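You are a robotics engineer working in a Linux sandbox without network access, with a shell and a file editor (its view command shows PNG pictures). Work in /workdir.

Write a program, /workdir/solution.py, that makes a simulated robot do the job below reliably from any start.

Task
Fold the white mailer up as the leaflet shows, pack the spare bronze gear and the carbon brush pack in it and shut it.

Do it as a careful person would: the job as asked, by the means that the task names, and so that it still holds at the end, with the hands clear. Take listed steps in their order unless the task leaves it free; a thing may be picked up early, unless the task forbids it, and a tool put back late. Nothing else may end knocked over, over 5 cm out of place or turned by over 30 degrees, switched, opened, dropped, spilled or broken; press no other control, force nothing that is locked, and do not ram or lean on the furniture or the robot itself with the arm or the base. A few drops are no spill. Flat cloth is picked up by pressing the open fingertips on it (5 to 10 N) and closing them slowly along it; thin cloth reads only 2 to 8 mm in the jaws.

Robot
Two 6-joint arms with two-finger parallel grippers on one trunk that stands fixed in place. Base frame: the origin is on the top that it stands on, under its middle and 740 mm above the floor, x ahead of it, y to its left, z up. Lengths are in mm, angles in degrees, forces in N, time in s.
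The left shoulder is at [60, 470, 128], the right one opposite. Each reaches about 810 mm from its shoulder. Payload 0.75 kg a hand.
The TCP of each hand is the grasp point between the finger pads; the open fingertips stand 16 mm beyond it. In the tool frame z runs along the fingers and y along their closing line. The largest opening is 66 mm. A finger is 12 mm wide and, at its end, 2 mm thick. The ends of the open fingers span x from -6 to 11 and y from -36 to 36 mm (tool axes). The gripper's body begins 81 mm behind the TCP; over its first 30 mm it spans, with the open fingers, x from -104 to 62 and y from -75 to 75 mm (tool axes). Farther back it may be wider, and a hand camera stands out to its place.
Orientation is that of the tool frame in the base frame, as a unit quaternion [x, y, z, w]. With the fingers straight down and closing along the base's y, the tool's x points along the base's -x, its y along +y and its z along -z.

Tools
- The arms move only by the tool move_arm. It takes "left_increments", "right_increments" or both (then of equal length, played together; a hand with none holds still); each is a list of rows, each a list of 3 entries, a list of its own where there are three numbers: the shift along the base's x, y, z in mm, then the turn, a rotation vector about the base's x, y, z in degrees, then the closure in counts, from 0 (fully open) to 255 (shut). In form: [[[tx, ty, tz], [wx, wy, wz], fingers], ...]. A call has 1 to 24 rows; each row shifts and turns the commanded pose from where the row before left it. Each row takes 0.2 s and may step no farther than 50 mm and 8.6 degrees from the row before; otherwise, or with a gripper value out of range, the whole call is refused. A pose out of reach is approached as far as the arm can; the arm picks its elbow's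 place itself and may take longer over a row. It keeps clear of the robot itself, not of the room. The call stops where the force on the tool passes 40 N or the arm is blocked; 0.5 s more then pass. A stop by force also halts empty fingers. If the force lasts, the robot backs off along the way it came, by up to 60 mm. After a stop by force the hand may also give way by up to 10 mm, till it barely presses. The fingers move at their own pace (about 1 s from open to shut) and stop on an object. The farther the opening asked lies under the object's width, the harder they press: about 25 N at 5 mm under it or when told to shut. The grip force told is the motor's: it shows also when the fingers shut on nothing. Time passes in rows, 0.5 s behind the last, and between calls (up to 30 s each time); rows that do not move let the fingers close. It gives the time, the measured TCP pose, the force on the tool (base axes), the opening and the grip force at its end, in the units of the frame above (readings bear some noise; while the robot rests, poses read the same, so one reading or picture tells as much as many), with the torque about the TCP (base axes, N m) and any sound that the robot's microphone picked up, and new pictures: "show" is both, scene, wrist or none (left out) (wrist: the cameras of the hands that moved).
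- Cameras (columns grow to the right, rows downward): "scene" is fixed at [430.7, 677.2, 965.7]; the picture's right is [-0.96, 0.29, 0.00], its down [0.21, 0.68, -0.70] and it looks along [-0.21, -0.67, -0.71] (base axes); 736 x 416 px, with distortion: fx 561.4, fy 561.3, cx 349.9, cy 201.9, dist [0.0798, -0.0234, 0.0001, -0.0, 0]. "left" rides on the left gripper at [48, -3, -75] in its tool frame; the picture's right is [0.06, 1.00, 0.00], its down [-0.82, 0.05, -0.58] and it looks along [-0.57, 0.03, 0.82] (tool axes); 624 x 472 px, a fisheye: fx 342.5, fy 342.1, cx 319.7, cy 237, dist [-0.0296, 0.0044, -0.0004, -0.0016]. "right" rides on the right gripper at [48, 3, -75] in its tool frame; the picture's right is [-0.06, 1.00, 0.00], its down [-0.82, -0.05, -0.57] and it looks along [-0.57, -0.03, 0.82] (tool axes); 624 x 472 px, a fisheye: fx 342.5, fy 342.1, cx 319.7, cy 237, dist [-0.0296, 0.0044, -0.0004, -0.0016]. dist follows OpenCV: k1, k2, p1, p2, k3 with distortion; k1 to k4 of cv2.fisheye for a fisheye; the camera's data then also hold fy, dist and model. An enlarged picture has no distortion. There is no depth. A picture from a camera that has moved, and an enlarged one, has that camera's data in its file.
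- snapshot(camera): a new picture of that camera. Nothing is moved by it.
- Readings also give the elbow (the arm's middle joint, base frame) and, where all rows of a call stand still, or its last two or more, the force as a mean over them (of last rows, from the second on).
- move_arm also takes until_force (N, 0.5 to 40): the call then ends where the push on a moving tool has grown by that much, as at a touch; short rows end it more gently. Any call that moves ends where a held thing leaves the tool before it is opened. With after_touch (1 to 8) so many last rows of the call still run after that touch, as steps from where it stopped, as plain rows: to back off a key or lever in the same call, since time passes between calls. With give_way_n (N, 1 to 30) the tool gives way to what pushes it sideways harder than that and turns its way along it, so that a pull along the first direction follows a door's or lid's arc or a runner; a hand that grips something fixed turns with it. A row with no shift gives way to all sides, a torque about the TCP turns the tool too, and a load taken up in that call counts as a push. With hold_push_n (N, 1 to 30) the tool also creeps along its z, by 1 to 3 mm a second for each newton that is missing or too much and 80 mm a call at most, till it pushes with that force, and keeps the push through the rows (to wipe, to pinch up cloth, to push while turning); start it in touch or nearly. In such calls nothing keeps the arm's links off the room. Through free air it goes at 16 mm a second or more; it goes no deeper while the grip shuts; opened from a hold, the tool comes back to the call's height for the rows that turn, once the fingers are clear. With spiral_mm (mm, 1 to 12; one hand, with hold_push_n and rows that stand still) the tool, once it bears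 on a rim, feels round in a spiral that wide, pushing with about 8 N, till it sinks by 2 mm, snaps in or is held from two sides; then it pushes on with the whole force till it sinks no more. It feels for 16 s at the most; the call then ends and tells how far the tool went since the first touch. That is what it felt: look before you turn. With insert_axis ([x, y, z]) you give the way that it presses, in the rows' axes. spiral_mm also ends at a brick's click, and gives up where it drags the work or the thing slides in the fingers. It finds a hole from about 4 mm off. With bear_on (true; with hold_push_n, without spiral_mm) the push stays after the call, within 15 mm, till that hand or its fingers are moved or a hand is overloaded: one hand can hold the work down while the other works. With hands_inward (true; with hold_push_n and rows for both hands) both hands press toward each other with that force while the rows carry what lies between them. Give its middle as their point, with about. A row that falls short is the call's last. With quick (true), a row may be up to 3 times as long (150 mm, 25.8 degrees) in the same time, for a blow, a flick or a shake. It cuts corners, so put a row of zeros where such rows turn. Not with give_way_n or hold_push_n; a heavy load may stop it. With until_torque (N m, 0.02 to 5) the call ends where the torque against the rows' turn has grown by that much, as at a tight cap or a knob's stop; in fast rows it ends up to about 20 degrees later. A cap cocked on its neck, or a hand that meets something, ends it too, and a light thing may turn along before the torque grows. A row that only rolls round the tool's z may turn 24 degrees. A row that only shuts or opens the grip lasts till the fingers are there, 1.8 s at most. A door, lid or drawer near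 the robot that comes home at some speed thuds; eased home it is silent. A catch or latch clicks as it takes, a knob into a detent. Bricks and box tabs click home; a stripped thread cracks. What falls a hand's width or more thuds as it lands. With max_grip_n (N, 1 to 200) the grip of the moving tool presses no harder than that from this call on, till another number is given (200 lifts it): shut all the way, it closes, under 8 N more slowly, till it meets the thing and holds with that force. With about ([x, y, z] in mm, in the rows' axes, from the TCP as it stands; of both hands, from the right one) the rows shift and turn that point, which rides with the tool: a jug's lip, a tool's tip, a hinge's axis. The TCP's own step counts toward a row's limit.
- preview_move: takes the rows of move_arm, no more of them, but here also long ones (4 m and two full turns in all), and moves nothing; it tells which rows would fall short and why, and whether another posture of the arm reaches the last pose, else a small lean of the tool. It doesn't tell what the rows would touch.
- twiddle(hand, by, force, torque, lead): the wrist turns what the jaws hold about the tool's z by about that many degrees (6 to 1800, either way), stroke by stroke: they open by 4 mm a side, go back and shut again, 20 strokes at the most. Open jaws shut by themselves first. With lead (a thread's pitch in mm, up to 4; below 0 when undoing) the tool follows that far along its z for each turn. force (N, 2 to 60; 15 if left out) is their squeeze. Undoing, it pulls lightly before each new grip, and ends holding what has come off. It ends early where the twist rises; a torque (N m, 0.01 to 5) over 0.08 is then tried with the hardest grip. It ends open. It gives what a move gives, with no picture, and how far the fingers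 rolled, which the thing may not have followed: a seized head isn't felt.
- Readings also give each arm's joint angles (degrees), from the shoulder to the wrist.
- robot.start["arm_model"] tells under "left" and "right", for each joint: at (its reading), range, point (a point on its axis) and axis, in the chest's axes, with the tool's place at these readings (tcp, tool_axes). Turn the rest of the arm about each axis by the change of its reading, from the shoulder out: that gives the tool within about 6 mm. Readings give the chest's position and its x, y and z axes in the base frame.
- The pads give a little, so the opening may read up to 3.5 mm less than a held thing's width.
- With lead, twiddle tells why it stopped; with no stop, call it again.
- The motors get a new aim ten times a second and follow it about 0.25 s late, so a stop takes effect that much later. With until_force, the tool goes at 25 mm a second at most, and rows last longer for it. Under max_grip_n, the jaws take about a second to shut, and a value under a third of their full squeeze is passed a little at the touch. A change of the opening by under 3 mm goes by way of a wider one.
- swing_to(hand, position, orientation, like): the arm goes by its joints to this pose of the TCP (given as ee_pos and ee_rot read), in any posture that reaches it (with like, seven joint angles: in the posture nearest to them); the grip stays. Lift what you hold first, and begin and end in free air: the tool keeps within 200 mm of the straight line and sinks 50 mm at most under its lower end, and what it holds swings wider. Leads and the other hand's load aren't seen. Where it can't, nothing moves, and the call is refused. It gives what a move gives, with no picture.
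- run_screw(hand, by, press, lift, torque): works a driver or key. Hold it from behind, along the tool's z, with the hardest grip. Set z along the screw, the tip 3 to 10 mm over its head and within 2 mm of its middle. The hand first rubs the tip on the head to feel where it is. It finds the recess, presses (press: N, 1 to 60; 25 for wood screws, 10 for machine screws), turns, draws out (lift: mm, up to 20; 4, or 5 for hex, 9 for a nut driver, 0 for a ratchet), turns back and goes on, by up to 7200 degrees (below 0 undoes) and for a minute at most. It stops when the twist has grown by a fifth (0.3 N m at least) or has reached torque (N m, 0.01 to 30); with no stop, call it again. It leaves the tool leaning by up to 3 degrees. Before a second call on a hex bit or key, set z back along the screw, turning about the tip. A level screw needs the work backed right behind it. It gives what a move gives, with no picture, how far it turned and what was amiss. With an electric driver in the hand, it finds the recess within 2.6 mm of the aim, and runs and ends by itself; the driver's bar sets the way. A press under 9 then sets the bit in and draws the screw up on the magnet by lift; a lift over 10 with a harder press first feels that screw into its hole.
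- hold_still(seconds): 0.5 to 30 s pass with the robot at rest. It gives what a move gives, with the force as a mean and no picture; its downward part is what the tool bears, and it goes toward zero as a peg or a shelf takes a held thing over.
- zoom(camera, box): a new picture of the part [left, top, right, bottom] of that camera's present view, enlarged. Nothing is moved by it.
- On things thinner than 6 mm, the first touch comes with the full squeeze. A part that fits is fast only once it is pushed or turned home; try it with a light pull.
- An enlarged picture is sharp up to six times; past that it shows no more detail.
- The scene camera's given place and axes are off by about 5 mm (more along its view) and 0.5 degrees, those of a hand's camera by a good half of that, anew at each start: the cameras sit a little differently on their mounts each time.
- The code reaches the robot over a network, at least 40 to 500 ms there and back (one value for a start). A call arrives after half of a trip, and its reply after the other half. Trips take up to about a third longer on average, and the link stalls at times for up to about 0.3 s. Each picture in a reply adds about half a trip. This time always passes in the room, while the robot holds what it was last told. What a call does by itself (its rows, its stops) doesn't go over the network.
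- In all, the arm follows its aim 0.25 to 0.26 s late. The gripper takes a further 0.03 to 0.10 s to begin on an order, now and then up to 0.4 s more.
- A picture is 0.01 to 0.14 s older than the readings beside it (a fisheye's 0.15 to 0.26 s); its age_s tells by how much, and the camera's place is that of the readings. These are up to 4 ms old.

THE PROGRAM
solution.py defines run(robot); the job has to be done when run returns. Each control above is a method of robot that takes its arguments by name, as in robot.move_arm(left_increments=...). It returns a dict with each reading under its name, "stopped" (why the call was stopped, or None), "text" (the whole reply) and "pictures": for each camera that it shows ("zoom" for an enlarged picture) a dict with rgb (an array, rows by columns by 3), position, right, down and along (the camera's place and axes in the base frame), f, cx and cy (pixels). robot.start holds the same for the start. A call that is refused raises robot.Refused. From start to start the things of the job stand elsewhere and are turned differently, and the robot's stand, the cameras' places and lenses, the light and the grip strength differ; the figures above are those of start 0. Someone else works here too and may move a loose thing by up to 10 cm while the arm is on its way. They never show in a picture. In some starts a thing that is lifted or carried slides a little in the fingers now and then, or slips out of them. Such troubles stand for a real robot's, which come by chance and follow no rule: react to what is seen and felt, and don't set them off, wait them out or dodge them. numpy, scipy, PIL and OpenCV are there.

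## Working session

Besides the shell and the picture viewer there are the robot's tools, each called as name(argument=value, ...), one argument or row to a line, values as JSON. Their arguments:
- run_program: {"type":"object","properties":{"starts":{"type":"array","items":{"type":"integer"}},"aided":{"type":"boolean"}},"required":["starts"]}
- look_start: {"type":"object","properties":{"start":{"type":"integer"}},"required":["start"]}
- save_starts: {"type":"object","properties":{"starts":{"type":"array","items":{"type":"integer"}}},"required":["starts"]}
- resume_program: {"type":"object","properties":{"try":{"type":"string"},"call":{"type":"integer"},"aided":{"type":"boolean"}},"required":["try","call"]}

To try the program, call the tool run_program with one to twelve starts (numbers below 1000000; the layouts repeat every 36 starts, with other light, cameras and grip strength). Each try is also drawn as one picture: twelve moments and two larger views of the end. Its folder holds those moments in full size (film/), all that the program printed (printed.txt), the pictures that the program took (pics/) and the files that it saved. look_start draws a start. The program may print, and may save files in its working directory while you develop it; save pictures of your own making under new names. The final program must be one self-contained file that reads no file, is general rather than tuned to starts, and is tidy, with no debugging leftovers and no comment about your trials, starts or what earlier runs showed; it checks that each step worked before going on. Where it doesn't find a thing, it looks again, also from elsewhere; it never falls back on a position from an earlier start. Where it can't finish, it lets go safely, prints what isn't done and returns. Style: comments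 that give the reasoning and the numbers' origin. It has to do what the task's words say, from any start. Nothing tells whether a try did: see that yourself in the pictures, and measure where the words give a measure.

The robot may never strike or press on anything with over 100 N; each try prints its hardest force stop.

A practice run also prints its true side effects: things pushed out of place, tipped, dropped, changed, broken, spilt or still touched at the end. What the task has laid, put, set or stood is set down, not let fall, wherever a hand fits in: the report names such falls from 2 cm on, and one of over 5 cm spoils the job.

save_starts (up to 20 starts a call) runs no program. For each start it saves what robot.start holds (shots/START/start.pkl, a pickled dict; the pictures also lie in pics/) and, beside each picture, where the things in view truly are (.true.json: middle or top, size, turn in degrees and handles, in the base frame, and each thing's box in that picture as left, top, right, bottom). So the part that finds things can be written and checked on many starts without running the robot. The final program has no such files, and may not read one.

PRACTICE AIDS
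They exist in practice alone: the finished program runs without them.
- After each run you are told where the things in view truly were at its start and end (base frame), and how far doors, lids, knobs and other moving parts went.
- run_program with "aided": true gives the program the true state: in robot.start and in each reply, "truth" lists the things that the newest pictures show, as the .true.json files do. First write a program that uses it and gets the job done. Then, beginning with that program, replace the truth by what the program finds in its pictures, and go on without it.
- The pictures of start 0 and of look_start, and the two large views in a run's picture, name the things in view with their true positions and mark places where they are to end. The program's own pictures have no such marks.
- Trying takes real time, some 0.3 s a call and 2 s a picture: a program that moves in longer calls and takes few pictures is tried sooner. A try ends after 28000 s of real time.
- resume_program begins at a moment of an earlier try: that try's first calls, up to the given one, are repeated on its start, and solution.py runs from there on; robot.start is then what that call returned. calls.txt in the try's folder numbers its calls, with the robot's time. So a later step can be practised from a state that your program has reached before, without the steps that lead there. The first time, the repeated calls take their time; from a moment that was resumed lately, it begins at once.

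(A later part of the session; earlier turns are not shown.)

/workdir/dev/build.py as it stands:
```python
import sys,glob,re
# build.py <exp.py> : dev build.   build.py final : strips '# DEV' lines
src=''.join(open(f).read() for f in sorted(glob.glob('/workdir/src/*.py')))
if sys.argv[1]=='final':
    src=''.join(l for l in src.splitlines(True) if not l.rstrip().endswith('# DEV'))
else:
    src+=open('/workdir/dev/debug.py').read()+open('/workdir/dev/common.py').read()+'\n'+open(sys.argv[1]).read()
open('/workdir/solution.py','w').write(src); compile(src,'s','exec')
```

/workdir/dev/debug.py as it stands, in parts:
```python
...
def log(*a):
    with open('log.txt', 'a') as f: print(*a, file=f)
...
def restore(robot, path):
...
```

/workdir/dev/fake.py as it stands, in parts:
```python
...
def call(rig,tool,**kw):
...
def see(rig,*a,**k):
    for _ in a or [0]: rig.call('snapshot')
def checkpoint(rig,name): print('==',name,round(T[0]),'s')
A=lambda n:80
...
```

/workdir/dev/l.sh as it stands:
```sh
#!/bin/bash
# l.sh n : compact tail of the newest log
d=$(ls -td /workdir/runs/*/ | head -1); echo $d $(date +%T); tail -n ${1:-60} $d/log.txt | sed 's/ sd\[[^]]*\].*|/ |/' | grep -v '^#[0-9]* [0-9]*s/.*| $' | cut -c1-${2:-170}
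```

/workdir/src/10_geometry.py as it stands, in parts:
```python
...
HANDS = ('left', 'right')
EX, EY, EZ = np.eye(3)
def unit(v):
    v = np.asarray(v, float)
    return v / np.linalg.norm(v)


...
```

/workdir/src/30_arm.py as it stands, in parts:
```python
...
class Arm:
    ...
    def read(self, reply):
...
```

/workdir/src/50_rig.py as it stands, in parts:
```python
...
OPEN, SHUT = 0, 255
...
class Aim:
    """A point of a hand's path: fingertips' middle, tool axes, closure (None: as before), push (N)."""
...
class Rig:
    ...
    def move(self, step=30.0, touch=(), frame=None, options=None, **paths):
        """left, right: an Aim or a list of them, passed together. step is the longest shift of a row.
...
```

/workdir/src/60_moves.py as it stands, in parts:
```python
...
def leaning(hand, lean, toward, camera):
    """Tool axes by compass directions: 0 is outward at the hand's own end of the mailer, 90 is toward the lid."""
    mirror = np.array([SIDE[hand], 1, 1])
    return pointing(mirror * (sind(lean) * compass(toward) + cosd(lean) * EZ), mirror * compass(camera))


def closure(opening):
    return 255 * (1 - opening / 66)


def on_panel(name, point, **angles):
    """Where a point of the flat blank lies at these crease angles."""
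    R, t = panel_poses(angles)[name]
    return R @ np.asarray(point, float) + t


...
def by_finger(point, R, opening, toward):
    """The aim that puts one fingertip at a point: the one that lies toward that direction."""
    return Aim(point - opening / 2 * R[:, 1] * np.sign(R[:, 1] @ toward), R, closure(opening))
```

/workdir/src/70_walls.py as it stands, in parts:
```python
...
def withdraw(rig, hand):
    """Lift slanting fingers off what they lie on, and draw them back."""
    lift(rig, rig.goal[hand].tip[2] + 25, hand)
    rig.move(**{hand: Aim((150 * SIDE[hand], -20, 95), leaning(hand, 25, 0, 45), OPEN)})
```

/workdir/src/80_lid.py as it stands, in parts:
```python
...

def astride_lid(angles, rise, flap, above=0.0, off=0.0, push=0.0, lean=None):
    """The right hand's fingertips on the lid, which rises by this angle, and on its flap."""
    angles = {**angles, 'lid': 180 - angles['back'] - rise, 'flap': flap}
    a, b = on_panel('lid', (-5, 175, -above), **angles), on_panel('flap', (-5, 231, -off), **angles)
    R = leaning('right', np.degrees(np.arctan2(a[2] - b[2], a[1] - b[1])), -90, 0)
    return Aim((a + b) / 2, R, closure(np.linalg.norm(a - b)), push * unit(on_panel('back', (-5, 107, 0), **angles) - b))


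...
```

```bash
cd /workdir; cat src/70_walls.py src/75_hems.py src/65_items.py; cat dev/debug.py dev/common.py
```

```text
# ---------------------------------------------------------------- front and back wall, ears
def look_over(rig, height=110):
    """Both hands look at the mailer from beside its ends."""
    rig.move(**{hand: Aim((170 * s, 0, height), leaning(hand, 20, 0, 90), OPEN) for hand, s in SIDE.items()})
    return rig.look(*HANDS)


def drag(rig, x, y, slack=4.0):
    """Slide the blank to this place, with its lid toward the robot, under a fingertip at each end."""
    for _ in range(5):
        start = rig.tracker.x[PLACE].copy()
        way = np.array([x, y, np.pi / 2]) - start
        if abs(way[0]) < slack and abs(way[1]) < 10 and abs(way[2]) < np.radians(2):
            return
        aims = {hand: pressing((170 * s, 20), leaning(hand, 15, 0, 90), 7) for hand, s in SIDE.items()}
        rig.move(**{hand: a[0] for hand, a in aims.items()})
        rig.move(step=5, **{hand: a[1:] for hand, a in aims.items()})
        before = [rig.local(hand)[0] for hand in HANDS]
        paths = {}
        for hand, a in aims.items():
            path = paths[hand] = [a[2].moved(*rig.tracker.frame(start + t * way)) for t in np.linspace(0, 1, 7)]
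            for aim, last in zip(path[1:], path):
                aim.force += 0.35 * 7 * unit(aim.tip - last.tip + 1e-6)     # the table's friction
        rig.move(step=12, frame=BASE, **paths)
        after = [rig.arms[hand].pose()[0] for hand in HANDS]
        yaw = np.arctan2(*(after[0] - after[1])[1::-1]) - np.arctan2(*(before[0] - before[1])[1::-1])
        middle = np.mean(after, 0) - turn(EZ, yaw) @ np.mean(before, 0)
        rig.tracker.put(middle[0], middle[1], yaw, 4, 1.5)
        for hand in HANDS:
            rig.goal[hand].tip[:2] = rig.arms[hand].pose()[0][:2]
        lift(rig, 30, *HANDS)
        look_over(rig)
    raise Trouble('the blank could not be slid into place')


def raise_front_wall(rig):
    """Bend the front wall over as far as it goes; it springs back to nearly upright."""
    steep, shallow = leaning('right', 15, -90, 0), pointing(spin(EX, 33) @ (-sind(12), 0, cosd(12)), -EX)
    holder = leaning('left', 33, 0, -90)
    wall = Flap('front', (-42, -106.2), (0, 1), 57.2, 2.6)
    rig.move(right=lower_finger((-42, -112, 30), steep), left=[Aim((100, 20, 80), leaning('left', 25, 0, 0), SHUT), Aim((15, 33, 30), holder)])
    hold_down(rig, 'left', (15, 33), holder, 15)
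    get_under(rig, 'right', wall, steep, shallow)
    rig.move(right=wall.sweep(shallow, (45, 10), *[(a, 12) for a in (60, 75, 90, 110, 130)]), step=14, touch=HANDS)
    wall.stiffness = 2.0
    rig.move(right=wall.sweep(shallow, (145, 12), (160, 12), (170, 12)), step=8, touch=HANDS)
    rig.move(right=wall.path(shallow, *[(a, 12) for a in (150, 125, 100, 75, 60)], (60, -25)), step=25)
    rig.tracker.expect(5, **{'front': 77, 'front ear+': -18, 'front ear-': -18})
    rig.tracker.may_have_slid(2, 1)
    lift(rig, 90, *HANDS)
    rig.move(left=Aim((150, 0, 100), leaning('left', 25, 0, 0), OPEN))


def raise_back_wall(rig):
    """The back wall has no free edge: lift it by the lid's wing, then press on it from behind."""
    holder = leaning('left', 33, 0, 90)
    steep, shallow = leaning('right', 15, 0, 90), pointing(spin(EX, 18) @ (-sind(33), 0, cosd(33)), EY)
    wing = Flap('wing-', (-120, 162), (1, 0), 48.4, 0.8)
    rig.move(left=Aim((70, 150, 90), holder, SHUT), right=lower_finger((-124, 162, 60), steep))
    hold_down(rig, 'left', (50, 162), holder, 15)
    get_under(rig, 'right', wing, steep, shallow)

    rig.move(step=8, touch=HANDS, right=[by_finger(on_panel('wing-', (u, 162, 0), **{'wing-': a}), shallow, w, -EX)
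                                        for u, a, w in ((-110, 40, 55), (-107, 48, 35))] + [at_wing(0, 14)])
    rig.grip('right', SHUT)
    checkpoint(rig, 'w')  # DEV
    swing_lid(rig)


def at_wing(back, opening=0.0, out=0.0):
    """The right hand at its wing, leaning outward; the wing's own crease makes up the difference."""
    along = -spin(EX, 0.6 * max(0, back - 100)) @ leaning('right', 42, -25, 0)[:, 2]
    bend = np.degrees(np.arctan2(along @ spin(EX, back) @ EZ, -along[0]))
    R, t = panel_poses({'back': back, 'wing-': bend})['wing-']
    return Aim(R @ (-106, 162, CARD / 2) + t + out * along, tool_axes(-along, R[:, 2]), closure(opening))


def behind_wall(back, u=-60, off=1.0, push=0.0):
    """The right hand's shut fingertips behind the back wall, with the hand kept behind the lid."""
    lean, toward, v = (np.interp(back, (60, 100, 125, 150), values)
                       for values in ((64, 48, 30, 14), (48, 68, 80, 90), (128, 116, 97, 96)))
    R = pointing(-leaning('right', lean, toward, 0)[:, 2], -EX)
    return Aim(on_panel('back', (u, v, -off), back=back), R, SHUT, push * spin(EX, back) @ EZ)


def swing_lid(rig):
    holder = leaning('left', 33, 0, 90)
    lift(rig, 25, 'left')
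    rig.move(left=Aim((62, -20, 30), holder))
    hold_down(rig, 'left', (62, -20), holder, 15)
    rig.move(step=18, touch=HANDS, right=[at_wing(a) for a in (*range(10, 101, 10), 85, 70, 55, 47)])
    rig.ease('right')
    lift(rig, 40, 'left')
    holder = leaning('left', 30, 0, 0)
    rig.move(left=[Aim((140, 0, 50), leaning('left', 33, 0, 80)), Aim((185, 14, 35), holder, closure(50))])
    hold_down(rig, 'left', (185, 14), holder, 16, closure(50))
    rig.move(step=18, touch=HANDS, right=[at_wing(a) for a in range(55, 146, 10)])
    rig.move(step=25, right=[at_wing(a) for a in (130, 115, 100, 85, 70)] + [at_wing(70, 30), at_wing(70, 45, 50)])
    rig.tracker.expect(6, **{'back': 67, 'wing-': 15})
    rig.tracker.expect(4, lid=0)
    rig.tracker.may_have_slid(3, 1.5)
    checkpoint(rig, 'v')  # DEV
    rig.move(right=[Aim((-190, 70, 130), leaning('right', 15, 0, 90)), Aim((-190, 80, 110), leaning('right', 15, 90, 10), OPEN)])
    rig.look('right')
    rig.move(right=[behind_wall(110, -190, 50), behind_wall(80, -180, 30), behind_wall(60, -160, 10), behind_wall(60, -60, 10)])
    rig.move(step=10, touch=HANDS, right=[behind_wall(a, push=min(1.5, (a - 60) / 30)) for a in range(65, 136, 10)])
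    checkpoint(rig, 'u')  # DEV
    rig.move(step=6, touch=HANDS, right=[behind_wall(a, push=f) for a, f in ((143, 4), (149, 10), (153, 19))])
    rig.move(step=15, right=[behind_wall(a) for a in (148, 135, 120, 105, 90, 75)] + [behind_wall(72, -170, 15)])
    rig.tracker.expect(5, **{'back': 77, 'back ear+': -11, 'back ear-': -11})
    rig.tracker.may_have_slid(3, 2)
    rig.move(right=[behind_wall(110, -190, 50), Aim((-190, 80, 110), leaning('right', 15, 90, 10))])
    lift(rig, 90, 'left')


def hold_far_end(rig, hand):
    """Hold the blank by its flat end flap, out of the other hand's way; two fingertips keep it from turning."""
    R, at = leaning(hand, 35, 0, 0), (115 * SIDE[hand], -3)
    rig.move(**{hand: Aim(flat(at, 0) - 70 * R[:, 2], R, closure(54))})
    hold_down(rig, hand, at, R, 15, closure(54))


def at_ear(hand, wall, wall_angle, angle, off=4.0, out=35.0, up=9.0, push=False):
    """Shut fingertips low on an ear's outer face: pushed higher up, it would tip its wall instead of folding."""
    s, ear = SIDE[hand], wall + ' ear' + SIGN[hand]
    tilts = ((40, 32), (-25, -5), (90, 90)) if wall == 'front' else ((45, 38), (-10, -45), (10, 60))
    hand_axes = leaning(hand, *(np.interp(angle, (30, 150), values) for values in tilts))
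    R, t = panel_poses({wall: wall_angle, ear: angle})[ear]
    point = R @ (s * (80 + out), (49 + up) * (1 if wall == 'back' else -1), -off) + t
    return Aim(point, hand_axes, SHUT, push * R[:, 2] * 1.3 * bending(max(angle, 0)) / out)


def fold_ear(rig, hand, wall):
    """Sweep an ear nearly against its wall; it springs back to a little short of square."""
    ear = wall + ' ear' + SIGN[hand]
    w, e = (rig.tracker.angles()[name] for name in (wall, ear))
    start = at_ear(hand, wall, w, e, off=34 if wall == 'back' else 22, up=14)
    away = SIDE[hand] * 35 * EX
    rig.move(**{hand: [Aim(start.tip + away + 40 * EZ, start.R, SHUT), Aim(start.tip + away, start.R)]})
    rig.move(step=12, **{hand: start})
    rig.move(step=10, touch=HANDS, **{hand: [at_ear(hand, wall, w + 2, a, push=True) for a in np.linspace(e, 150 if wall == 'back' else 164, 12)]})
    back = [at_ear(hand, wall, w, a) for a in (125, 100, 75, 55)]
    rig.move(step=20, **{hand: back + [Aim(back[-1].tip + away + 30 * EZ, back[-1].R)]})
    rig.tracker.expect(7, **{ear: 85})
    rig.tracker.expect(5, **{wall: w - 7})
    rig.tracker.may_have_slid(2, 1)


def lying(hand, edge, opening, push=0.0, lean=57):
    """Slanting fingers laid across an upright edge at the hand's end, turned so that the hand clears the wing."""
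    R = leaning(hand, lean, 0, 0)
    under = cosd(19) * R[:, 0] + sind(19) * R[:, 2]         # the fingers' lower side; they taper by 19 degrees
    R = spin(under, 20 * SIDE[hand]) @ R
    return Aim(edge + 22 * R[:, 2] - 13 * R[:, 0], R, closure(min(66, opening)), -push * EZ)


def on_ears(hand, front, back, above=0.0, push=0.0):
    """One finger on the sloping top edge of each folded ear, with the walls at these angles."""
    a, b = (on_panel(wall + ' ear' + SIGN[hand], (114 * SIDE[hand], v, CARD / 2),
                     **{wall: angle, wall + ' ear' + SIGN[hand]: 88})
            for wall, angle, v in (('front', front, -94.2), ('back', back, 94.2)))
    return lying(hand, (a + b) / 2 + above * EZ, cosd(20) * (b[1] - a[1]) - 12, push)


def brace_walls(rig, hand):
    """Pressed down and drawn together, the ears pull both walls upright, and their tips hold the blank down."""
    walls = np.array([rig.tracker.angles()[name] for name in ('front', 'back')])
    over = on_ears(hand, *walls, 15)
    rig.move(**{hand: [Aim(over.tip - 45 * over.R[:, 2] - 5 * EZ, over.R, over.grip), over]})
    rig.move(step=4, touch=HANDS, **{hand: [on_ears(hand, *walls, 0, 3)]
                                     + [on_ears(hand, *(walls + t * (92 - walls)), 0, 6) for t in np.linspace(0, 1, 6)]
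                                     + [on_ears(hand, 92, 92, 0, 15)]})
    rig.tracker.expect(3, front=90, back=90)
    rig.tracker.may_have_slid(2, 1)


def withdraw(rig, hand):
    """Lift slanting fingers off what they lie on, and draw them back."""
    lift(rig, rig.goal[hand].tip[2] + 25, hand)
    rig.move(**{hand: Aim((150 * SIDE[hand], -20, 95), leaning(hand, 25, 0, 45), OPEN)})


# ---------------------------------------------------------------- side walls
class Hem:
    """One side wall (outer wall, narrow top, inner wall with its tab) and the hand that rolls it over."""
    V = -25         # this far toward the front, the hand's small camera stays clear of the standing lid

    def __init__(self, rig, hand):
        self.rig, self.hand, self.s = rig, hand, SIDE[hand]
        self.names = [part + SIGN[hand] for part in ('outer', 'top', 'inner')]

    def axes(self, lean):
        return leaning(self.hand, lean, 0, 90)

    def point(self, angles, along, z=CARD / 2):
        """The point of the inner wall that lies this far from its crease."""
        return on_panel(self.names[2], (self.s * (148.1 + along), self.V, z), **dict(zip(self.names, angles)))

    def move(self, step, *aims, **more):
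        return self.rig.move(step=step, touch=HANDS, **{self.hand: list(aims)}, **more)

    def held(self, *angles, strut=0.0):
        """The inner wall between the jaws, pushed along the outer wall toward the floor's crease."""
        push = strut * np.array([-self.s * cosd(angles[0]), 0, -sind(angles[0])])
        return Aim(self.point(angles, 13), self.axes(90 - sum(angles)), SHUT, push)

    def grasp(self):
        flap = Flap(self.names[2], (202.7 * self.s, self.V), (-self.s, 0), 57, 1.0, behind=self.names[:2])
        get_under(self.rig, self.hand, flap, self.axes(15), self.axes(33))
        R = self.axes(35)
        self.move(10, *[by_finger(self.point((o, 3, i), along, 0), R, opening, self.s * EX)
                        for o, i, along, opening in ((6, 38, 44, 66), (9, 42, 35, 52), (10, 42, 24, 38), (10, 42, 14, 24))])
        self.move(4, Aim(self.point((12, 3, 40), 13), R, closure(14)))
        self.rig.grip(self.hand, SHUT)

    def reach(self):
        """How far the fingertips are from the floor's crease."""
        return np.linalg.norm((self.rig.local(self.hand)[0] - (83.3 * self.s, 0, CARD / 2))[::2])

    def break_top(self):
        """Left to itself, the inner crease takes all the bend. Pushed end-on, the narrow top buckles instead."""
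        self.move(12, self.held(35, 5, 40), self.held(65, 3, 25), self.held(96, 0, 10))
        checkpoint(self.rig, 'g')  # DEV
        self.move(12, self.held(70, 8, 35), self.held(54, 12, 56, strut=3))
        self.move(6, self.held(54, 14, 58, strut=7))
        start = self.reach()
        for newton in (11, 14, 16, 18, 20):
            self.move(3, self.held(54, 20, 54, strut=newton))
            log('   r', round(self.reach() - start, 1))  # DEV
            if self.reach() < start - 8:
                break
        checkpoint(self.rig, 'h')  # DEV
        self.move(12, self.held(50, 85, -5), self.held(45, 65, 0))
        R, point = self.axes(-18), self.point((45, 65, 0), 13)
        self.rig.move(step=20, **{self.hand: [Aim(point - back * R[:, 2], R, closure(opening))
                                              for back, opening in ((0, 25), (20, 50), (55, 62))]})

    def outer(self, u, z, opening, lean):
        return by_finger(np.array([self.s * u, self.V, z]), self.axes(lean), opening, self.s * EX)

    def astride(self, height, top, inner, along):
        """One fingertip on the upright outer wall, the other on the back of the inner wall."""
        a, b = np.array([85.3 * self.s, self.V, height]), self.point((90, top, inner), along, -.5)
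        lean = np.degrees(np.arctan2(b[2] - a[2], abs(b[0] - a[0])))
        return Aim((a + b) / 2, self.axes(lean), closure(np.linalg.norm(b - a)))

    def roll(self):
        """The outer finger stands the wall up while the inner one rolls the inner wall over the ears and down."""
        self.rig.move(step=25, **{self.hand: [self.outer(175, 95, 62, 20), self.outer(185, 45, 62, 33)]})
        self.move(10, self.outer(160, 45, 62, 33), self.outer(118, 44, 49, 33))
        self.move(10, self.outer(100, 44, 47, 33), self.outer(85.3, 44, 47, 31))
        self.move(7, self.astride(40, 70, 45, 36))
        self.move(7, self.astride(30, 78, 58, 40))
        checkpoint(self.rig, 'o')  # DEV
        self.move(7, self.astride(17, 86, 72, 47))
        checkpoint(self.rig, 'p')  # DEV
        self.move(4, Aim((77.5 * self.s, self.V, 13), self.axes(0), closure(17)))

    def latch(self):
        """Pinched against the ears, the tab stands over its slot, and a little drag downward sends it home."""
        self.rig.clicks = 0
        for path in ([(9, 13), (7, 11), (7, 8)], [(13, 22), (6, 22), (6, 10)], [(13, 16), (4, 16), (4, 6)]):
            self.move(4, *[Aim((78 * self.s, self.V, z), self.axes(0), closure(w)) for w, z in path])
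            if self.rig.clicks:
                break
        self.move(10, *[Aim((80 * self.s, self.V, z), self.axes(0), closure(w)) for w, z in ((14, 14), (30, 18), (45, 80))])
        if not self.rig.clicks:
            raise Trouble("a side wall's tab has not clicked into its slot")
        self.rig.tracker.expect(1, **dict(zip(self.names, (89.5, 83, 96.5))))
        self.rig.tracker.expect(.5, **{wall + ' ear' + SIGN[self.hand]: 89.5 for wall in ('front', 'back')})
        self.rig.tracker.may_have_slid(3, 1.5)

    def hold(self):
        """Hold the box down by this finished wall."""
        top = np.array([80 * self.s, -5, 61.5])
        over = lying(self.hand, top + 15 * EZ, 45, lean=66)
        self.rig.move(**{self.hand: [Aim(over.tip - 20 * over.R[:, 2] + 10 * EZ, over.R, over.grip), over]})
        self.move(5, lying(self.hand, top + 2 * EZ, 45, lean=66), lying(self.hand, top, 45, 15, 66))


# ---------------------------------------------------------------- the gear and the brush pack
def gripping(across):
    """Tool axes for a thing on the table, closing along this direction. Leaning 12 degrees away from the small
    camera keeps that camera off the standing lid."""
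    across = unit(across)
    return spin(across, 12) @ tool_axes(-EZ, across)


def pick(rig, hand, centre, across, width):
    R = gripping(across)
    rig.move(frame=BASE, **{hand: [Aim(flat(centre, 70), R, OPEN), Aim(flat(centre, 30), R)]})
    rig.move(frame=BASE, step=10, **{hand: Aim(flat(centre, 4), R)})
    held = rig.grip(hand, SHUT)
    rig.carrying = True
    rig.move(frame=BASE, step=20, **{hand: Aim(flat(centre, 90), R)})
    log('   held', held, rig.arms[hand].width)  # DEV


def stow(rig, hand, u, width):
    R = gripping(EX)
    rig.move(**{hand: [Aim((u - 60, -25, 90), R), Aim((u, -2, 88), R)]})
    rig.move(step=15, **{hand: Aim((u, -2, 14), R)})
    rig.move(step=4, touch=HANDS, **{hand: Aim((u, -2, CARD + 3), R)})
    rig.carrying = False
    rig.grip(hand, closure(width + 5))
    rig.move(step=20, **{hand: Aim((u, -2, 90), R)})


# ---------------------------------------------------------------- DEV harness
import pickle, os, traceback, time
T0 = time.time()
np.set_printoptions(precision=1, suppress=True, linewidth=170)
DBG = dict(calls=0, truth={}, fresh=set(), n=0)
def log(*a):
    with open('log.txt', 'a') as f: print(*a, file=f)
SHORT = {'front wall': 'front', 'back wall': 'back', 'lid': 'lid', 'tuck flap': 'flap'}
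for _k, _s in (('right', '+'), ('left', '-')):
    SHORT.update({_k + ' front ear': 'front ear' + _s, _k + ' back ear': 'back ear' + _s, _k + ' outer wall': 'outer' + _s,
                  _k + ' wall top': 'top' + _s, _k + ' inner wall': 'inner' + _s, _k + ' lid wing': 'wing' + _s})
def abbr(n): return n.replace('front ear', 'fe').replace('back ear', 'be').replace('outer', 'o').replace('inner', 'i').replace('top', 't').replace('wing', 'w')
def debug_call(rig, tool):
    DBG['calls'] += 1; DBG['clock'] = rig.reply.get('clock', DBG.get('clock'))
    DBG['fresh'] = set()
    for t in rig.reply.get('truth', []):
        DBG['truth'][t['name']] = t; DBG['fresh'].add(t['name'])
    for l in rig.reply['text'].split('\n'):
        if not l.startswith(('clock', 'left_', 'right_', 'chest', 'left joints', 'right joints', 'stops so far')) and 'times; it has' not in l and l.strip() not in ('', 'taken') and not l.startswith('taken'):
            log('   !', l[:200])
def truth_line():
    o = []
    for n in DBG['truth']:
        t = DBG['truth'][n]
        if n not in DBG['fresh']: continue
        if n == 'white mailer':
            m = f"M({t['centre'][0]:.0f},{t['centre'][1]:.0f},{t['centre'][2]:.0f}) y{t['yaw']:.0f} t{t['tilt']}"
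            if m != DBG.get('m'): DBG['m'] = m; o.insert(0, m)
        elif 'now' in t and abs(t['now'] - DBG.setdefault('told', {}).get(n, 0)) > .9: DBG['told'][n] = t['now']; o.append(f"{abbr(SHORT[n[13:]])}={t['now']:.0f}")
    return ' '.join(o)
def debug_move(rig, paths):
    M, c = rig.tracker.frame(); o = f"#{DBG['calls']} {DBG['clock']:.0f}s/{time.time() - T0:.0f}"
    for h in paths:
        a = rig.arms[h]
        o += f" {h[0].upper()}{rig.local(h)[0]} e{M.T @ (a.pose()[0] - rig.goal[h].tip)} F{np.round(M.T @ a.force).astype(int)}" + (f" w{a.width}" if 0.3 < a.width < 65 else '') + (f' q{np.degrees(a.q[3:]).astype(int)}' if a.q[4] < .3 else '')
    log(o, '|', truth_line())
    with open('rec.pkl', 'ab') as f:
        pickle.dump({h: (a.q, a.command, a.force, a.side, DBG['calls']) for h, a in rig.arms.items() if h in paths}, f)
def debug_match(tr, cam, source, agree, in_view, good, x):
    sd = np.sqrt(np.diag(tr.P))
    log(f"#{DBG['calls']} match {source} {agree}/{in_view} {'ok' if good else 'BAD'} ({x[0]:.1f},{x[1]:.1f}) y{np.degrees(x[2]):.1f} sd{sd[:2]}",
        ' '.join(f'{abbr(n)}={a:.0f}~{s:.0f}' for n, a, s in zip(HINGES, x[CREASES], sd[CREASES]) if abs(a) > 3), '|', truth_line())
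    im = cv2.resize(cam.rgb[:, :, ::-1], None, fx=1, fy=1)
    px = tr.linearise(cam, source, np.r_[x, np.zeros(6)] if source != 'scene' else x)[0]
    for p in px: cv2.circle(im, (int(p[0] * 16), int(p[1] * 16)), 14, (0, 0, 255), -1, cv2.LINE_AA, 4)
    cv2.imwrite(f"m{DBG['calls']:03d}_{source}.jpg", im)
def checkpoint(rig, name):
    r, rep = rig.robot, rig.reply; rig.robot = rig.reply = None
    st = dict(rig.__dict__); st['arms'] = {h: a.__dict__ for h, a in rig.arms.items()}; st['goal'] = {h: (g.tip, g.R, g.grip, g.force) for h, g in rig.goal.items()}; st['tracker'] = {k: v for k, v in rig.tracker.__dict__.items() if k != 'arms'}
    pickle.dump((st, DBG), open(f'ck_{name}.pkl', 'wb')); rig.robot, rig.reply = r, rep
    log(f"== checkpoint {name} call {DBG['calls']}")
def restore(robot, path):
    st, d = pickle.load(open(path, 'rb')); DBG.update(d); DBG['told'] = {}; DBG['m'] = ''
    rig = Rig.__new__(Rig); rig.__dict__.update(st); rig.robot, rig.reply = robot, robot.start
    rig.goal = {h: Aim(*(g if len(g) > 2 else (*g, 0))) for h, g in st['goal'].items()}
    rig.arms = {}
    for h in HANDS:
        a = rig.arms[h] = Arm.__new__(Arm); a.__dict__.update(st['arms'][h])
    rig.tracker = Tracker.__new__(Tracker); rig.tracker.__dict__.update(st['tracker']); rig.tracker.arms = rig.arms
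    return rig
def truth_place(rig, mm=1., deg=.5):
    t = DBG['truth']['white mailer']; rig.tracker.put(t['centre'][0], t['centre'][1], np.radians(t['yaw']), mm, deg)
def see(rig, *src, w=170, at=(0, 30, 30)):
    """pictures for me: zoom on the mailer, hand cameras"""
    for s in src or ('zoom',):
        if s == 'zoom':
            if 'scene' not in DBG: DBG['scene'] = rig.call('snapshot', camera='scene')['pictures']['scene']
            c = Camera(DBG['scene']); M, o = rig.tracker.frame(); P = o + M @ np.array(at, float)
            x, y = c.project(P); r = w * 1.5 * c.f[0] / np.linalg.norm(P - c.p)
            rig.call('zoom', camera='scene', box=[int(max(0, x - r)), int(max(0, y - r * .565)), int(min(736, x + r)), int(min(416, y + r * .565))])
        else: rig.call('snapshot', camera=s)
        log(f"#{DBG['calls']} see {s} |", truth_line())
def guarded(f):
    def run(robot):
        for t in robot.start.get('truth', []): DBG['truth'][t['name']] = t
        try: f(robot)
        except Exception: log(traceback.format_exc()[-900:]); print('EXC')
    return run
def lean(side, deg, roll=0, swing=0):
    R = tool_axes([-side * sind(deg), 0, -cosd(deg)], [0, -side, 0])
    return spin(EX, swing) @ R @ spin(EZ, roll)
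def calibrate(rig):
    for h in HANDS:
        cam = Camera(rig.robot.start['pictures'][h]); cam.q = rig.arms[h].q.copy(); rig.tracker.see_fingers(cam, h)
    views = [(70, 10, 150, 0, 0, 0), (120, -20, 110, 25, 70, 0), (130, 20, 100, 30, -70, 0), (110, -60, 90, 15, 0, 20), (160, 0, 70, 25, 0, 0)]
    for u, v, z, ln, roll, sw in views:
        rig.move(**{h: Aim((s * max(u, 115), v, z), lean(s, ln, roll * s, sw), OPEN) for h, s in (('left', 1), ('right', -1))})
        rig.look('left', 'right')
    rig.look('scene')
    for h in HANDS:
        c = rig.arms[h].calibration; log(h, np.degrees(c[:10]), c[10:13], np.degrees(c[13:]))
def now(n): return DBG['truth'].get('white mailer ' + n, {'now': None})['now']
def A(n): return now(n) or 0
def sync(rig, spread=2):
    rig.tracker.expect(spread, **{SHORT[n[13:]]: t['now'] for n, t in DBG['truth'].items() if 'now' in t and n[13:] in SHORT})
```

```bash
cd /workdir; cat src/30_arm.py src/10_geometry.py; dev/l.sh 30; ls runs/070_start32/pics | tail -20
```

```text
# ---------------------------------------------------------------- the arms
JOINTS = [0, 1, 3, 4, 5, 6]                 # of the seven readings; the third joint is fixed
TIP = np.array([2.5, 0.0, 14.5])            # middle of the fingertips in the tool frame, pads pressed in
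# Measured on slow to-and-fro moves: a joint trails its command by its dead band, and sags with its load.
DEAD_BAND = np.radians([0.2, 0.2, 0.43, 0.2, 0.22, 0.22])
BAND_GROWTH = np.radians([0.0, 0.1, 0.0, 0.0, 0.0, 0.0])          # per N m
SAG = np.radians([0.0, -0.14, -0.14, -0.7, -0.1, 0.0])          # per N m
STIFFNESS = np.array([43, 265, 227, 25, 45, 15])               # N m per radian
# An arm's calibration: joint zero errors (6), bending per N m at joints 2 to 5 (4), camera mount (3 + 3).
ARM_MEAN = np.r_[np.zeros(6), np.radians([0, -0.3, 0.1, 0.3]), np.zeros(6)]
ARM_SPREAD = np.r_[np.radians([1, 1.5, 1.5, 2.5, 2, 2.5]), np.radians([.08, .12, .4, .3]), [2.5] * 3,
                   np.radians([.25] * 3)]
JOINT_PLAY = np.radians([0.07, 0.07, 0.1, 0.15, 0.15, 0.15])    # what the calibration leaves unexplained


class Arm:
    """Kinematics of one arm, with what is known of its errors and of its commanded pose."""

    def __init__(self, start, hand):
        model = start['arm_model'][hand]
        chest = np.array(start['chest position'], float)
        self.hand = hand
        self.at = np.radians(np.array(model['at'])[JOINTS])
        self.limits = np.radians(np.array(model['range'])[JOINTS])
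        self.points = np.array(model['point'])[JOINTS] + chest
        self.axes = np.array([unit(a) for a in np.array(model['axis'])[JOINTS]])
        self.tcp = np.array(model['tcp']) + chest
        self.tool = Rotation.from_matrix(np.array(model['tool_axes']).T).as_matrix()
        self.calibration = ARM_MEAN.copy()
        self.read(start)
        self.command = self.forward(self.q + SAG * self.load(self.q))[:2]
        self.aim = self.q.copy()            # joint angles last asked for
        self.side = np.zeros(6)             # which edge of its dead band each joint stands on
        self.grip = self.trimmed = 0

    def read(self, reply):
        # The pose is told more finely than the joint angles, so the angles are refined from it.
        q = np.radians(np.array(reply[self.hand + '_joint angles'])[JOINTS])
        p = np.array(reply[self.hand + '_ee_pos'], float)
        R = Rotation.from_quat(reply[self.hand + '_ee_rot']).as_matrix()
        p0, R0, J = self.forward(q)[:3]
        J = J * np.array([1, 1, 1, 150, 150, 150])[:, None]
        self.q = q + np.linalg.solve(J.T @ J + 2500 * np.eye(6), J.T @ np.r_[p - p0, 150 * log_rot(R @ R0.T)])
        self.reading = (p, R)
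        self.width = reply[self.hand + '_width']
        self.force = np.array(reply[self.hand + '_force'], float)

    def forward(self, q):
        """TCP, tool axes, Jacobian, joint axes and joint points at these angles."""
        R, t, axes, points = np.eye(3), np.zeros(3), np.empty((6, 3)), np.empty((6, 3))
        for i in range(6):
            axes[i], points[i] = R @ self.axes[i], R @ self.points[i] + t
            R = R @ turn(self.axes[i], q[i] - self.at[i])
            t = points[i] - R @ self.points[i]
        p = R @ self.tcp + t
        return p, R @ self.tool, np.vstack([np.cross(axes, p - points).T, axes.T]), axes, points

    def load(self, q):
        """Gravity torque on each joint (N m), from rough link masses."""
        p, R, _, axes, at = self.forward(q)
        mass = np.array([0, 0.8, 0.32, 0.41, 0.12, 0.6])
        centre = np.array([at[0], .3 * at[1] + .7 * at[2], .5 * (at[2] + at[3]), .3 * at[3] + .7 * at[4], at[5],
                           p + R @ [-15, 0, -85]])
        beyond = np.cumsum(mass[::-1])[::-1]
        lever = np.cumsum((mass[:, None] * centre)[::-1], 0)[::-1] - beyond[:, None] * at
        return -9.81e-3 * (lever[:, 1] * axes[:, 0] - lever[:, 0] * axes[:, 1])

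    def error(self, q, calibration=None):
        """True joint angles less the motors' readings."""
        c = self.calibration if calibration is None else calibration
        return c[:6] + np.r_[0, c[6:10], 0] * self.load(q)

    def pose(self, q=None):
        """True place of the fingertips' middle and true tool axes."""
        q = self.q if q is None else q
        p, R = self.forward(q + self.error(q))[:2]
        return p + R @ TIP, R

    def solve(self, tip, R, q):
        """Motor angles near q that truly put the fingertips there; None where out of reach."""
        p, error = tip - R @ TIP, self.error(q)
        q = q.copy()
        for i in range(40):
            p0, R0, J = self.forward(q + error)[:3]
            J = J * np.array([1, 1, 1, 200, 200, 200])[:, None]
            miss = np.r_[p - p0, 200 * log_rot(R @ R0.T)]
            if i > 1 and np.abs(miss).max() < 0.05:
                inside = np.all(q > self.limits[:, 0] + .02) and np.all(q < self.limits[:, 1] - .02)
                return q if inside else None
            step = np.linalg.solve(J.T @ J + 4 * np.eye(6), J.T @ miss)
            q += step * min(1.0, 0.3 / (np.abs(step).max() + 1e-12))
            if i % 4 == 0:
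                error = self.error(q)
        return None

    def posture(self, tip, R, wrist):
        """Motor angles for a pose with the wrist bent down (+1) or up (-1), whatever the present ones."""
        toward = tip - 200 * R[:, 2] - self.points[0]
        for roll in (0, 1.5, -1.5):
            for twist in (0, 1.5, -1.5):
                q = self.solve(tip, R, np.array([np.arctan2(toward[1], toward[0]), .2, 2, roll, wrist, twist]))
                if q is not None and q[4] * wrist > 0:
                    return q
        return None

    def give(self, q, force):
        """How far the joints must be sent beyond q for the fingertips to push with that force."""
        _, R, J = self.forward(q)[:3]
        return (J[:3] + np.cross(J[3:].T, R @ TIP).T).T @ force * 1e-3 / STIFFNESS

    def lead(self, q):
        load = self.load(q)
        return (DEAD_BAND + BAND_GROWTH * np.abs(load)) * self.side + SAG * load

    def row(self, q, grip):
        """The row of move_arm that brings the motors to q: the command leads by the dead band and the sag."""
        self.side = np.clip(self.side + (q - self.aim) / np.radians(0.08), -1, 1)
        self.aim, self.grip = q, grip
        p, R = self.forward(q + self.lead(q))[:2]
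        shift, twist = p - self.command[0], np.degrees(log_rot(R @ self.command[1].T))
        share = min(1.0, 49.5 / (np.linalg.norm(shift) + 1e-9), 8.5 / (np.linalg.norm(twist) + 1e-9))
        self.command = (self.command[0] + share * shift, exp_rot(share * np.radians(twist)) @ self.command[1])
        return [(share * shift).tolist(), (share * twist).tolist(), int(round(grip))]

    def restart(self, hanging):
        """After a stop. A hand that rests on nothing has sagged below its new command by the time it is read."""
        self.command = self.forward(self.q + SAG * self.load(self.q))[:2] if hanging else self.reading
        self.aim, self.side, self.trimmed = self.q.copy(), np.zeros(6), 0

    def trim(self, gain):
        """In free air the readings tell where the command lies; it is never told."""
        p, R = self.forward(self.q + self.lead(self.q))[:2]
        p0, R0 = self.command
        if self.trimmed > 2 and np.linalg.norm(p - p0) > 5:
            return                          # it has met something
        self.trimmed += 1
        self.command = (p0 + gain * (p - p0), exp_rot(gain * log_rot(R @ R0.T)) @ R0)
        self.aim = self.q.copy()
import re

import cv2
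import numpy as np
from scipy.spatial.transform import Rotation

HANDS = ('left', 'right')
EX, EY, EZ = np.eye(3)


def unit(v):
    v = np.asarray(v, float)
    return v / np.linalg.norm(v)


def skew(a):
    return np.array([[0, -a[2], a[1]], [a[2], 0, -a[0]], [-a[1], a[0], 0]])


def turn(axis, angle):
    """Rotation matrix about a unit axis; angle in radians."""
    k = skew(axis)
    return np.eye(3) + np.sin(angle) * k + (1 - np.cos(angle)) * k @ k


def spin(axis, degrees):
    return turn(axis, np.radians(degrees))


def exp_rot(w):
    angle = np.linalg.norm(w)
    return turn(w / angle, angle) if angle > 1e-12 else np.eye(3)


def log_rot(R):
    return Rotation.from_matrix(R).as_rotvec()


def sind(a):
    return np.sin(np.radians(a))


def cosd(a):
    return np.cos(np.radians(a))


def tool_axes(z, y):
    """Tool orientation with the fingers along z, closing as nearly as can be along y."""
    z = unit(z)
    y = unit(np.asarray(y, float) - z * np.dot(y, z))
    return np.column_stack([np.cross(y, z), y, z])


class Camera:
    """One picture with its lens model and its pose (columns of R: right, down, along)."""

    def __init__(self, data):
        self.rgb = np.asarray(data['rgb'])
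        self.p = np.array(data['position'], float)
        self.R = Rotation.from_matrix(np.column_stack([data[k] for k in ('right', 'down', 'along')])).as_matrix()
        self.f = np.array([data['f'], data.get('fy', data['f'])], float)
        self.c = np.array([data['cx'], data['cy']], float)
        self.model = data.get('model')
        self.dist = data.get('dist')

    def project(self, points, pose=None):
        p, R = pose or (self.p, self.R)
        d = (np.asarray(points, float) - p) @ R
        xy, z, k = d[..., :2], d[..., 2:], self.dist
        if self.model == 'fisheye':
            r = np.linalg.norm(xy, axis=-1, keepdims=True) + 1e-9
            t = np.arctan2(r, z)
            t2 = np.minimum(t * t, 2.5)
            xy = xy / r * t * (1 + t2 * (k[0] + t2 * (k[1] + t2 * (k[2] + t2 * k[3]))))
        else:
            xy = xy / np.maximum(z, 1e-3)
            if self.model == 'radial':
                r2 = np.minimum((xy * xy).sum(-1, keepdims=True), 2.0)
                xy = xy * (1 + r2 * (k[0] + r2 * (k[1] + r2 * k[4])))
        return xy * self.f + self.c


def sample(image, px):
    """Bilinear samples of an image at pixel places px[..., 2]; zero outside."""
    flat = np.clip(px, -1e4, 1e4).astype(np.float32).reshape(-1, px.shape[-2], 2)
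    out = cv2.remap(image, flat[..., 0], flat[..., 1], cv2.INTER_LINEAR, borderMode=cv2.BORDER_CONSTANT)
    return out.reshape(px.shape[:-1] + image.shape[2:])
/workdir/runs/070_start32/ 17:31:21
#281 504s/107 L[ 43.4  49.2 114.2] e[ 0.2 -2.8  1. ] F[ 0 -1  5] w12.8 | M(215,7,1) y90 t0 w+=164
#282 510s/121 L[ 43.2  51.9 113.8] e[-0.1 -0.1  0.6] F[1 1 3] w6.7 | w+=172
#284 513s/128 L[135.5  31.7 113.8] e[-0.5  0.9  1.6] F[-8 -6 -5] w60.2 R[-135.   30.  112.] e[ 1.  -0.9 -0.3] F[ 8 -4 -4] w60.2 | w+=101 w-=104
True
#287 match left 117/198 BAD (218.4,7.5) y90.6 | 
#288 match right 103/147 ok (218.4,8.8) y89.5 | 
#289 see zoom | 
== checkpoint w call 289
#290 524s/147 L[88.8 10.9 80.5] e[-0.2 -1.1  0. ] F[1 2 4] w55.0 R[ -5.1  72.9 181.4] e[-0.1 -1.4  1.4] F[1 0 5] w60.2 | lid=-2
#291 527s/152 L[81.5 12.4 60.9] e[ 2.5  0.4 -5.6] F[ 2  3 28] w55.0 | M(215,6,1) y90 t0 o+=90 t+=90 i+=90
== checkpoint p call 291
#292 531s/165 R[ -0.4  10.1 109.9] e[ 4.6 14.8 -1.9] F[1 2 7] w60.2 | back=91 lid=10
#293 533s/172 R[  0.3   9.  102.9] e[ 5.3 24.9  5. ] F[-20  11   5] w40.6 | M(223,7,1) y93 t0 fe+=90 be+=91 lid=16 flap=80
#294 see zoom | 
== checkpoint q call 294
#295 536s/178 R[ 1.7 -2.4 91.9] e[ 6.7 21.5 14. ] F[-18  12  13] w40.6 | lid=32 flap=78
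#296 see zoom | 
   ! stopped in row 14 (right hand): the force on the tool passed its limit at 58 N (the readings are from after the stop); the commanded pose is now the measured one
#297 539s/190 R[  1.1 -12.  105.7] e[0. 0. 0.] F[-15   5  -3] | M(226,7,1) y95 t0 lid=21 flap=58
#298 see zoom | 
   ! stopped in row 7 (right hand): the force on the tool passed its limit at 47 N (the readings are from after the stop); the commanded pose is now the measured one
#299 541s/197 R[  3.9 -17.6 107.8] e[0. 0. 0.] F[-2  0  0] | M(233,10,1) y94 t0 lid=20
#300 544s/204 R[-148.2  -20.5  139.3] e[ 1.8 -0.5  9.3] F[ 8 -6  0] | be+=90 lid=17 flap=59
#301 545s/206 L[84.1  2.8 89.2] e[-2.3 -0.4  5.3] F[ 0  0 -9] w55.0 | M(233,9,1) y94 t0 fe+=89 o+=90
#304 see zoom | 
== checkpoint z call 304
326_zoom.json
326_zoom.png
350_left.json
350_left.png
351_right.json
351_right.png
352_zoom.json
352_zoom.png
357_zoom.json
357_zoom.png
359_zoom.json
359_zoom.png
361_zoom.json
361_zoom.png
368_zoom.json
368_zoom.png
```

```bash
cd /workdir; python3 - <<'E'
import re
s=open('src/80_lid.py').read()
i=s.index('def astride_lid')
s=s[:i]+'''def astride_lid(angles, rise, flap, above=0.0, off=0.0, push=0.0):
    """The right hand's fingertips on the lid, which rises by this angle, and on its flap."""
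    angles = {**angles, 'lid': 180 - angles['back'] - rise, 'flap': flap}
    a, b = on_panel('lid', (-5, 172, -above), **angles), on_panel('flap', (-5, 232, -off), **angles)
    R = leaning('right', np.degrees(np.arctan2(a[2] - b[2], a[1] - b[1])), -90, 0)
    return Aim((a + b) / 2, R, closure(min(66, np.linalg.norm(a - b))), push * unit(on_panel('back', (-5, 107, 0), **angles) - b))


def shut_lid(rig):
    angles = rig.tracker.angles()
    rise, flap = 180 - angles['back'] - angles['lid'], angles['flap']
    # The creases would tip the light box over, so two fingertips hold it down, just outside the wing's way.
    R, top = leaning('left', 70, 0, 0), np.array([79, 12, 66.5])
    over = astride_lid(angles, rise, flap, 8, 8)
    rig.move(left=Aim(top + (10, 0, 14), R, closure(55)),
             right=[Aim((-130, 40, 215), leaning('right', 25, 60, 0)), Aim(over.tip - 25 * over.R[:, 2], over.R, over.grip), over])
    rig.move(step=5, left=[Aim(top + 2 * EZ, R), Aim(top, R, force=-15 * EZ)])
    checkpoint(rig, 'p')  # DEV
    rig.move(step=8, touch=HANDS, right=[astride_lid(angles, r, flap, 0, 4) for r in np.linspace(rise, 56, 5)])
    see(rig, 'zoom', w=110, at=(0, 0, 80))  # DEV
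    rig.move(step=5, touch=HANDS, right=[astride_lid(angles, 52, 80), astride_lid(angles, 48, 96), astride_lid(angles, 44, 114)])
    see(rig, 'zoom', w=110, at=(0, 0, 80))  # DEV
    checkpoint(rig, 'q')  # DEV
    if A('tuck flap') < 95: return  # DEV
    rig.move(step=4, touch=HANDS, right=[astride_lid(angles, r, 114) for r in (38, 32, 27, 23)])
    see(rig, 'zoom', w=110)  # DEV
    checkpoint(rig, 'r')  # DEV

    def rear(rise, opening, lean, above=0.0, push=0.0):
        point = on_panel('lid', (-5, 172, -above), **{**angles, 'lid': 180 - angles['back'] - rise})
        aim = by_finger(point, leaning('right', lean, -90, 0), opening, EY)
        aim.force = -push * EZ
        return aim

    rig.move(step=6, touch=HANDS, right=[rear(22, 55, 25, 0, 1), rear(18, 66, 8, 0, 2), rear(10, 66, 0, 0, 2), rear(0, 66, -5, 0, 3), rear(-3, 66, -5, 0, 4)])
    see(rig, 'zoom', w=110)  # DEV
    checkpoint(rig, 's')  # DEV
    rig.move(step=8, right=[rear(0, 66, -5, 3), rear(0, 66, -5, 25), rear(0, 66, -5, 70)])
    rig.move(right=Aim((-150, -20, 130), leaning('right', 25, 0, 45)))
    withdraw(rig, 'left')
'''
open('src/80_lid.py','w').write(s)
E
cat > dev/e30.py <<'E'
@guarded
def run(robot):
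    rig = restore(robot, '/workdir/runs/070_start32/ck_w.pkl'); tr = rig.tracker
    log(tr.angles())
    shut_lid(rig); rig.call('hold_still', seconds=5); see(rig, 'zoom', w=110); checkpoint(rig, 'z')
E
python3 dev/build.py dev/e30.py; python3 dev/fake.py | tail -20; cat dev/fake.py | head -40
```

```text
#290  l jointstep -25, r rail-mast -21, r d405-mast 4, r wrist-mast -22
#291  r rail-mast -1, r wrist-mast -22
== p 7 s
#292  r rail-mast 5, r wrist-mast -24
== q 15 s
== z 16 s
time 16
# kinematic stand-in for the robot + clearance report.  usage: python3 dev/fake.py  (runs /workdir/solution.py)
import os,sys,pickle
os.chdir('/tmp'); open('log.txt','w').close()
exec(open('/workdir/solution.py').read())
from scipy.spatial import cKDTree
def boxpts(lo,hi,d=7):
    g=[np.linspace(a,b,max(2,int((b-a)/d)+1)) for a,b in zip(lo,hi)]
    P=np.stack(np.meshgrid(*g),-1).reshape(-1,3); return P[((P==lo)|(P==hi)).any(1)]
def finger(w,s):
    P=[]
    for b in np.r_[0:20:2.5,20:80:5]:
        yi=w/2+.087*b; yo=w/2+np.interp(b,[0,50,80],[1.5,21,25]); x0,x1=np.interp(b,[0,65],[-3,-25]),np.interp(b,[0,65],[8,30])
        P+=[(x,s*y,14.5-b) for x in np.linspace(x0,x1,4) for y in (yi,yo)]
    return np.array(P)
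BODY=dict(rail=boxpts((-20,-76,-102),(20,76,-72)),cam=boxpts((35,-15,-95),(62,15,-70)),d405=boxpts((-110,-22,-130),(-55,22,-85)),wrist=boxpts((-35,-35,-215),(35,35,-102),12))
def cloud(arm,q,w):
    tip,R=arm.pose(q); p=tip-R@TIP
    parts={k:p+v@R.T for k,v in dict(BODY,fp=finger(w,1),fm=finger(w,-1)).items()}
    return parts
def paneldist(P,name,pose):
    R,t=pose; L=(P-t)@R; out=PANELS[name][3].astype(np.float32); dz=np.abs(L[:,2]-1.5)-1.5
    best=99
    for i in np.where(dz<8)[0]:
        d=-cv2.pointPolygonTest(out,(float(L[i,0]),float(L[i,1])),True)
        best=min(best,np.hypot(max(d,0),max(dz[i],0)) if (d>0 or dz[i]>0) else max(d,dz[i]))
    return best
class Fake:
    class Refused(Exception): pass
    def __init__(s): s.start=pickle.load(open(f'/workdir/shots/{int(sys.argv[1]) if len(sys.argv)>1 else 32}/start.pkl','rb')); s.start['truth']=[]
T=[0]; seen=set()
_row=Arm.row
def row(self,q,grip):
    self.trace=getattr(self,'trace',[])+[(q,grip)]; return _row(self,q,grip)
Arm.row=row
def call(rig,tool,**kw):
    DBG['calls']+=1; DBG['clock']=T[0]
    if tool=='move_arm':
        n=max(len(getattr(a,'trace',[])) for a in rig.arms.values()); T[0]+=.2*n+.9; worst={}
        M,o=rig.tracker.frame(); poses={k:(M@R,M@t+o) for k,(R,t) in panel_poses(rig.tracker.angles()).items()}
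        def note(k,d,lim):
```

```bash
cd /workdir; python3 - <<'E'
s=open('src/80_lid.py').read()
i=s.index('def shut_lid'); j=s.index("    see(rig, 'zoom', w=110, at=(0, 0, 80))  # DEV\n    rig.move(step=5, touch=HANDS, right=[astride_lid(angles, 52")
s=s[:i]+'''def on_lid(angles, rise, opening, lean, above=0.0, push=0.0):
    """The right hand's rear fingertip on the lid's back; the hand leans toward the front."""
    point = on_panel('lid', (-5, 172, -above), **{**angles, 'lid': 180 - angles['back'] - rise})
    aim = by_finger(point, leaning('right', lean, -90, 0), opening, EY)
    aim.force = -push * EZ
    return aim


def shut_lid(rig):
    angles = rig.tracker.angles()
    rise, flap = 180 - angles['back'] - angles['lid'], angles['flap']
    # The creases would tip the light box over, so two fingertips hold it down, just outside the wing's way.
    R, top = leaning('left', 70, 0, 0), np.array([79, 12, 66.5])
    over = on_lid(angles, rise, 0, -3, 20)
    rig.move(left=Aim(top + (10, 0, 14), R, closure(55)),
             right=[Aim((-130, 50, 190), leaning('right', 10, 0, 0), SHUT), Aim(over.tip + 55 * EZ, over.R), over])
    rig.move(step=5, left=[Aim(top + 2 * EZ, R), Aim(top, R, force=-15 * EZ)])
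    checkpoint(rig, 'p')  # DEV
    rig.move(step=10, touch=HANDS, right=[on_lid(angles, r, 0, lean, above) for r, lean, above in ((rise, -5, 8), (75, -15, 3), (60, -25, 1), (44, -33, 0))]
             + [on_lid(angles, 43, 50, -33), astride_lid(angles, 45, flap, 0, 5)])
'''+s[j:]
s=s.replace("[astride_lid(angles, 52, 80), astride_lid(angles, 48, 96), astride_lid(angles, 44, 114)]","[astride_lid(angles, 45, f) for f in (80, 96, 114)]")
i=s.index("    def rear(rise"); 
s=s[:i].rstrip()+'''
    rig.move(step=6, touch=HANDS, right=[on_lid(angles, *place) for place in
                                         ((22, 55, 25, 0, 1), (18, 66, 8, 0, 2), (10, 66, 0, 0, 2), (0, 66, -5, 0, 3), (-3, 66, -5, 0, 4))])
    see(rig, 'zoom', w=110)  # DEV
    checkpoint(rig, 's')  # DEV
    rig.move(step=8, right=[on_lid(angles, 0, 66, -5, above) for above in (3, 25, 70)])
    rig.move(right=Aim((-150, -20, 130), leaning('right', 25, 0, 45)))
    withdraw(rig, 'left')
'''
open('src/80_lid.py','w').write(s)
E
python3 dev/build.py dev/e30.py; sed -i 's/^    if A(.tuck flap.) < 95: return  # DEV/    if 0 < A("tuck flap") < 95 and DBG["fresh"]: return  # DEV/' src/80_lid.py; python3 dev/build.py dev/e30.py; python3 dev/fake.py | tail -20; grep -n mast dev/fake.py; cat /tmp/log.txt | cut -c1-150
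```

```text
#290  l jointstep -25
== p 7 s
== q 15 s
== z 16 s
time 16
53:                    note(f'{h[0]} {k}-mast',(np.hypot(P[:,0],P[:,1])-np.where(P[:,2]<70,45,25)).min(),15)
{'front': np.float64(85.47561539862377), 'back': np.float64(88.08593274362943), 'lid': np.float64(-6.53239906488246), 'flap': np.float64(68.0000000000
#290 0s/0 L[89.  12.  80.5] e[ 0. -0.  0.] F[-2 -2 -5] w55.0 R[ -5.   81.8 120.6] e[ 0. -0.  0.] F[ 2 -2 -5] | M(215,7,1) y90 t0 fe-=89 o-=90 t-=95 be
#291 5s/0 L[79.  12.  66.5] e[-0. -0.  0.] F[-2 -2 -5] w55.0 | 
#292 7s/0 R[ -5.  -20.3 113. ] e[-0.  0.  0.] F[ 2 -2 -5] w54.28255455829223 | 
#294 12s/0 R[ -5.  -11.  101.8] e[-0. -0.  0.] F[ 2 -2 -5] w35.26183928252559 | 
```

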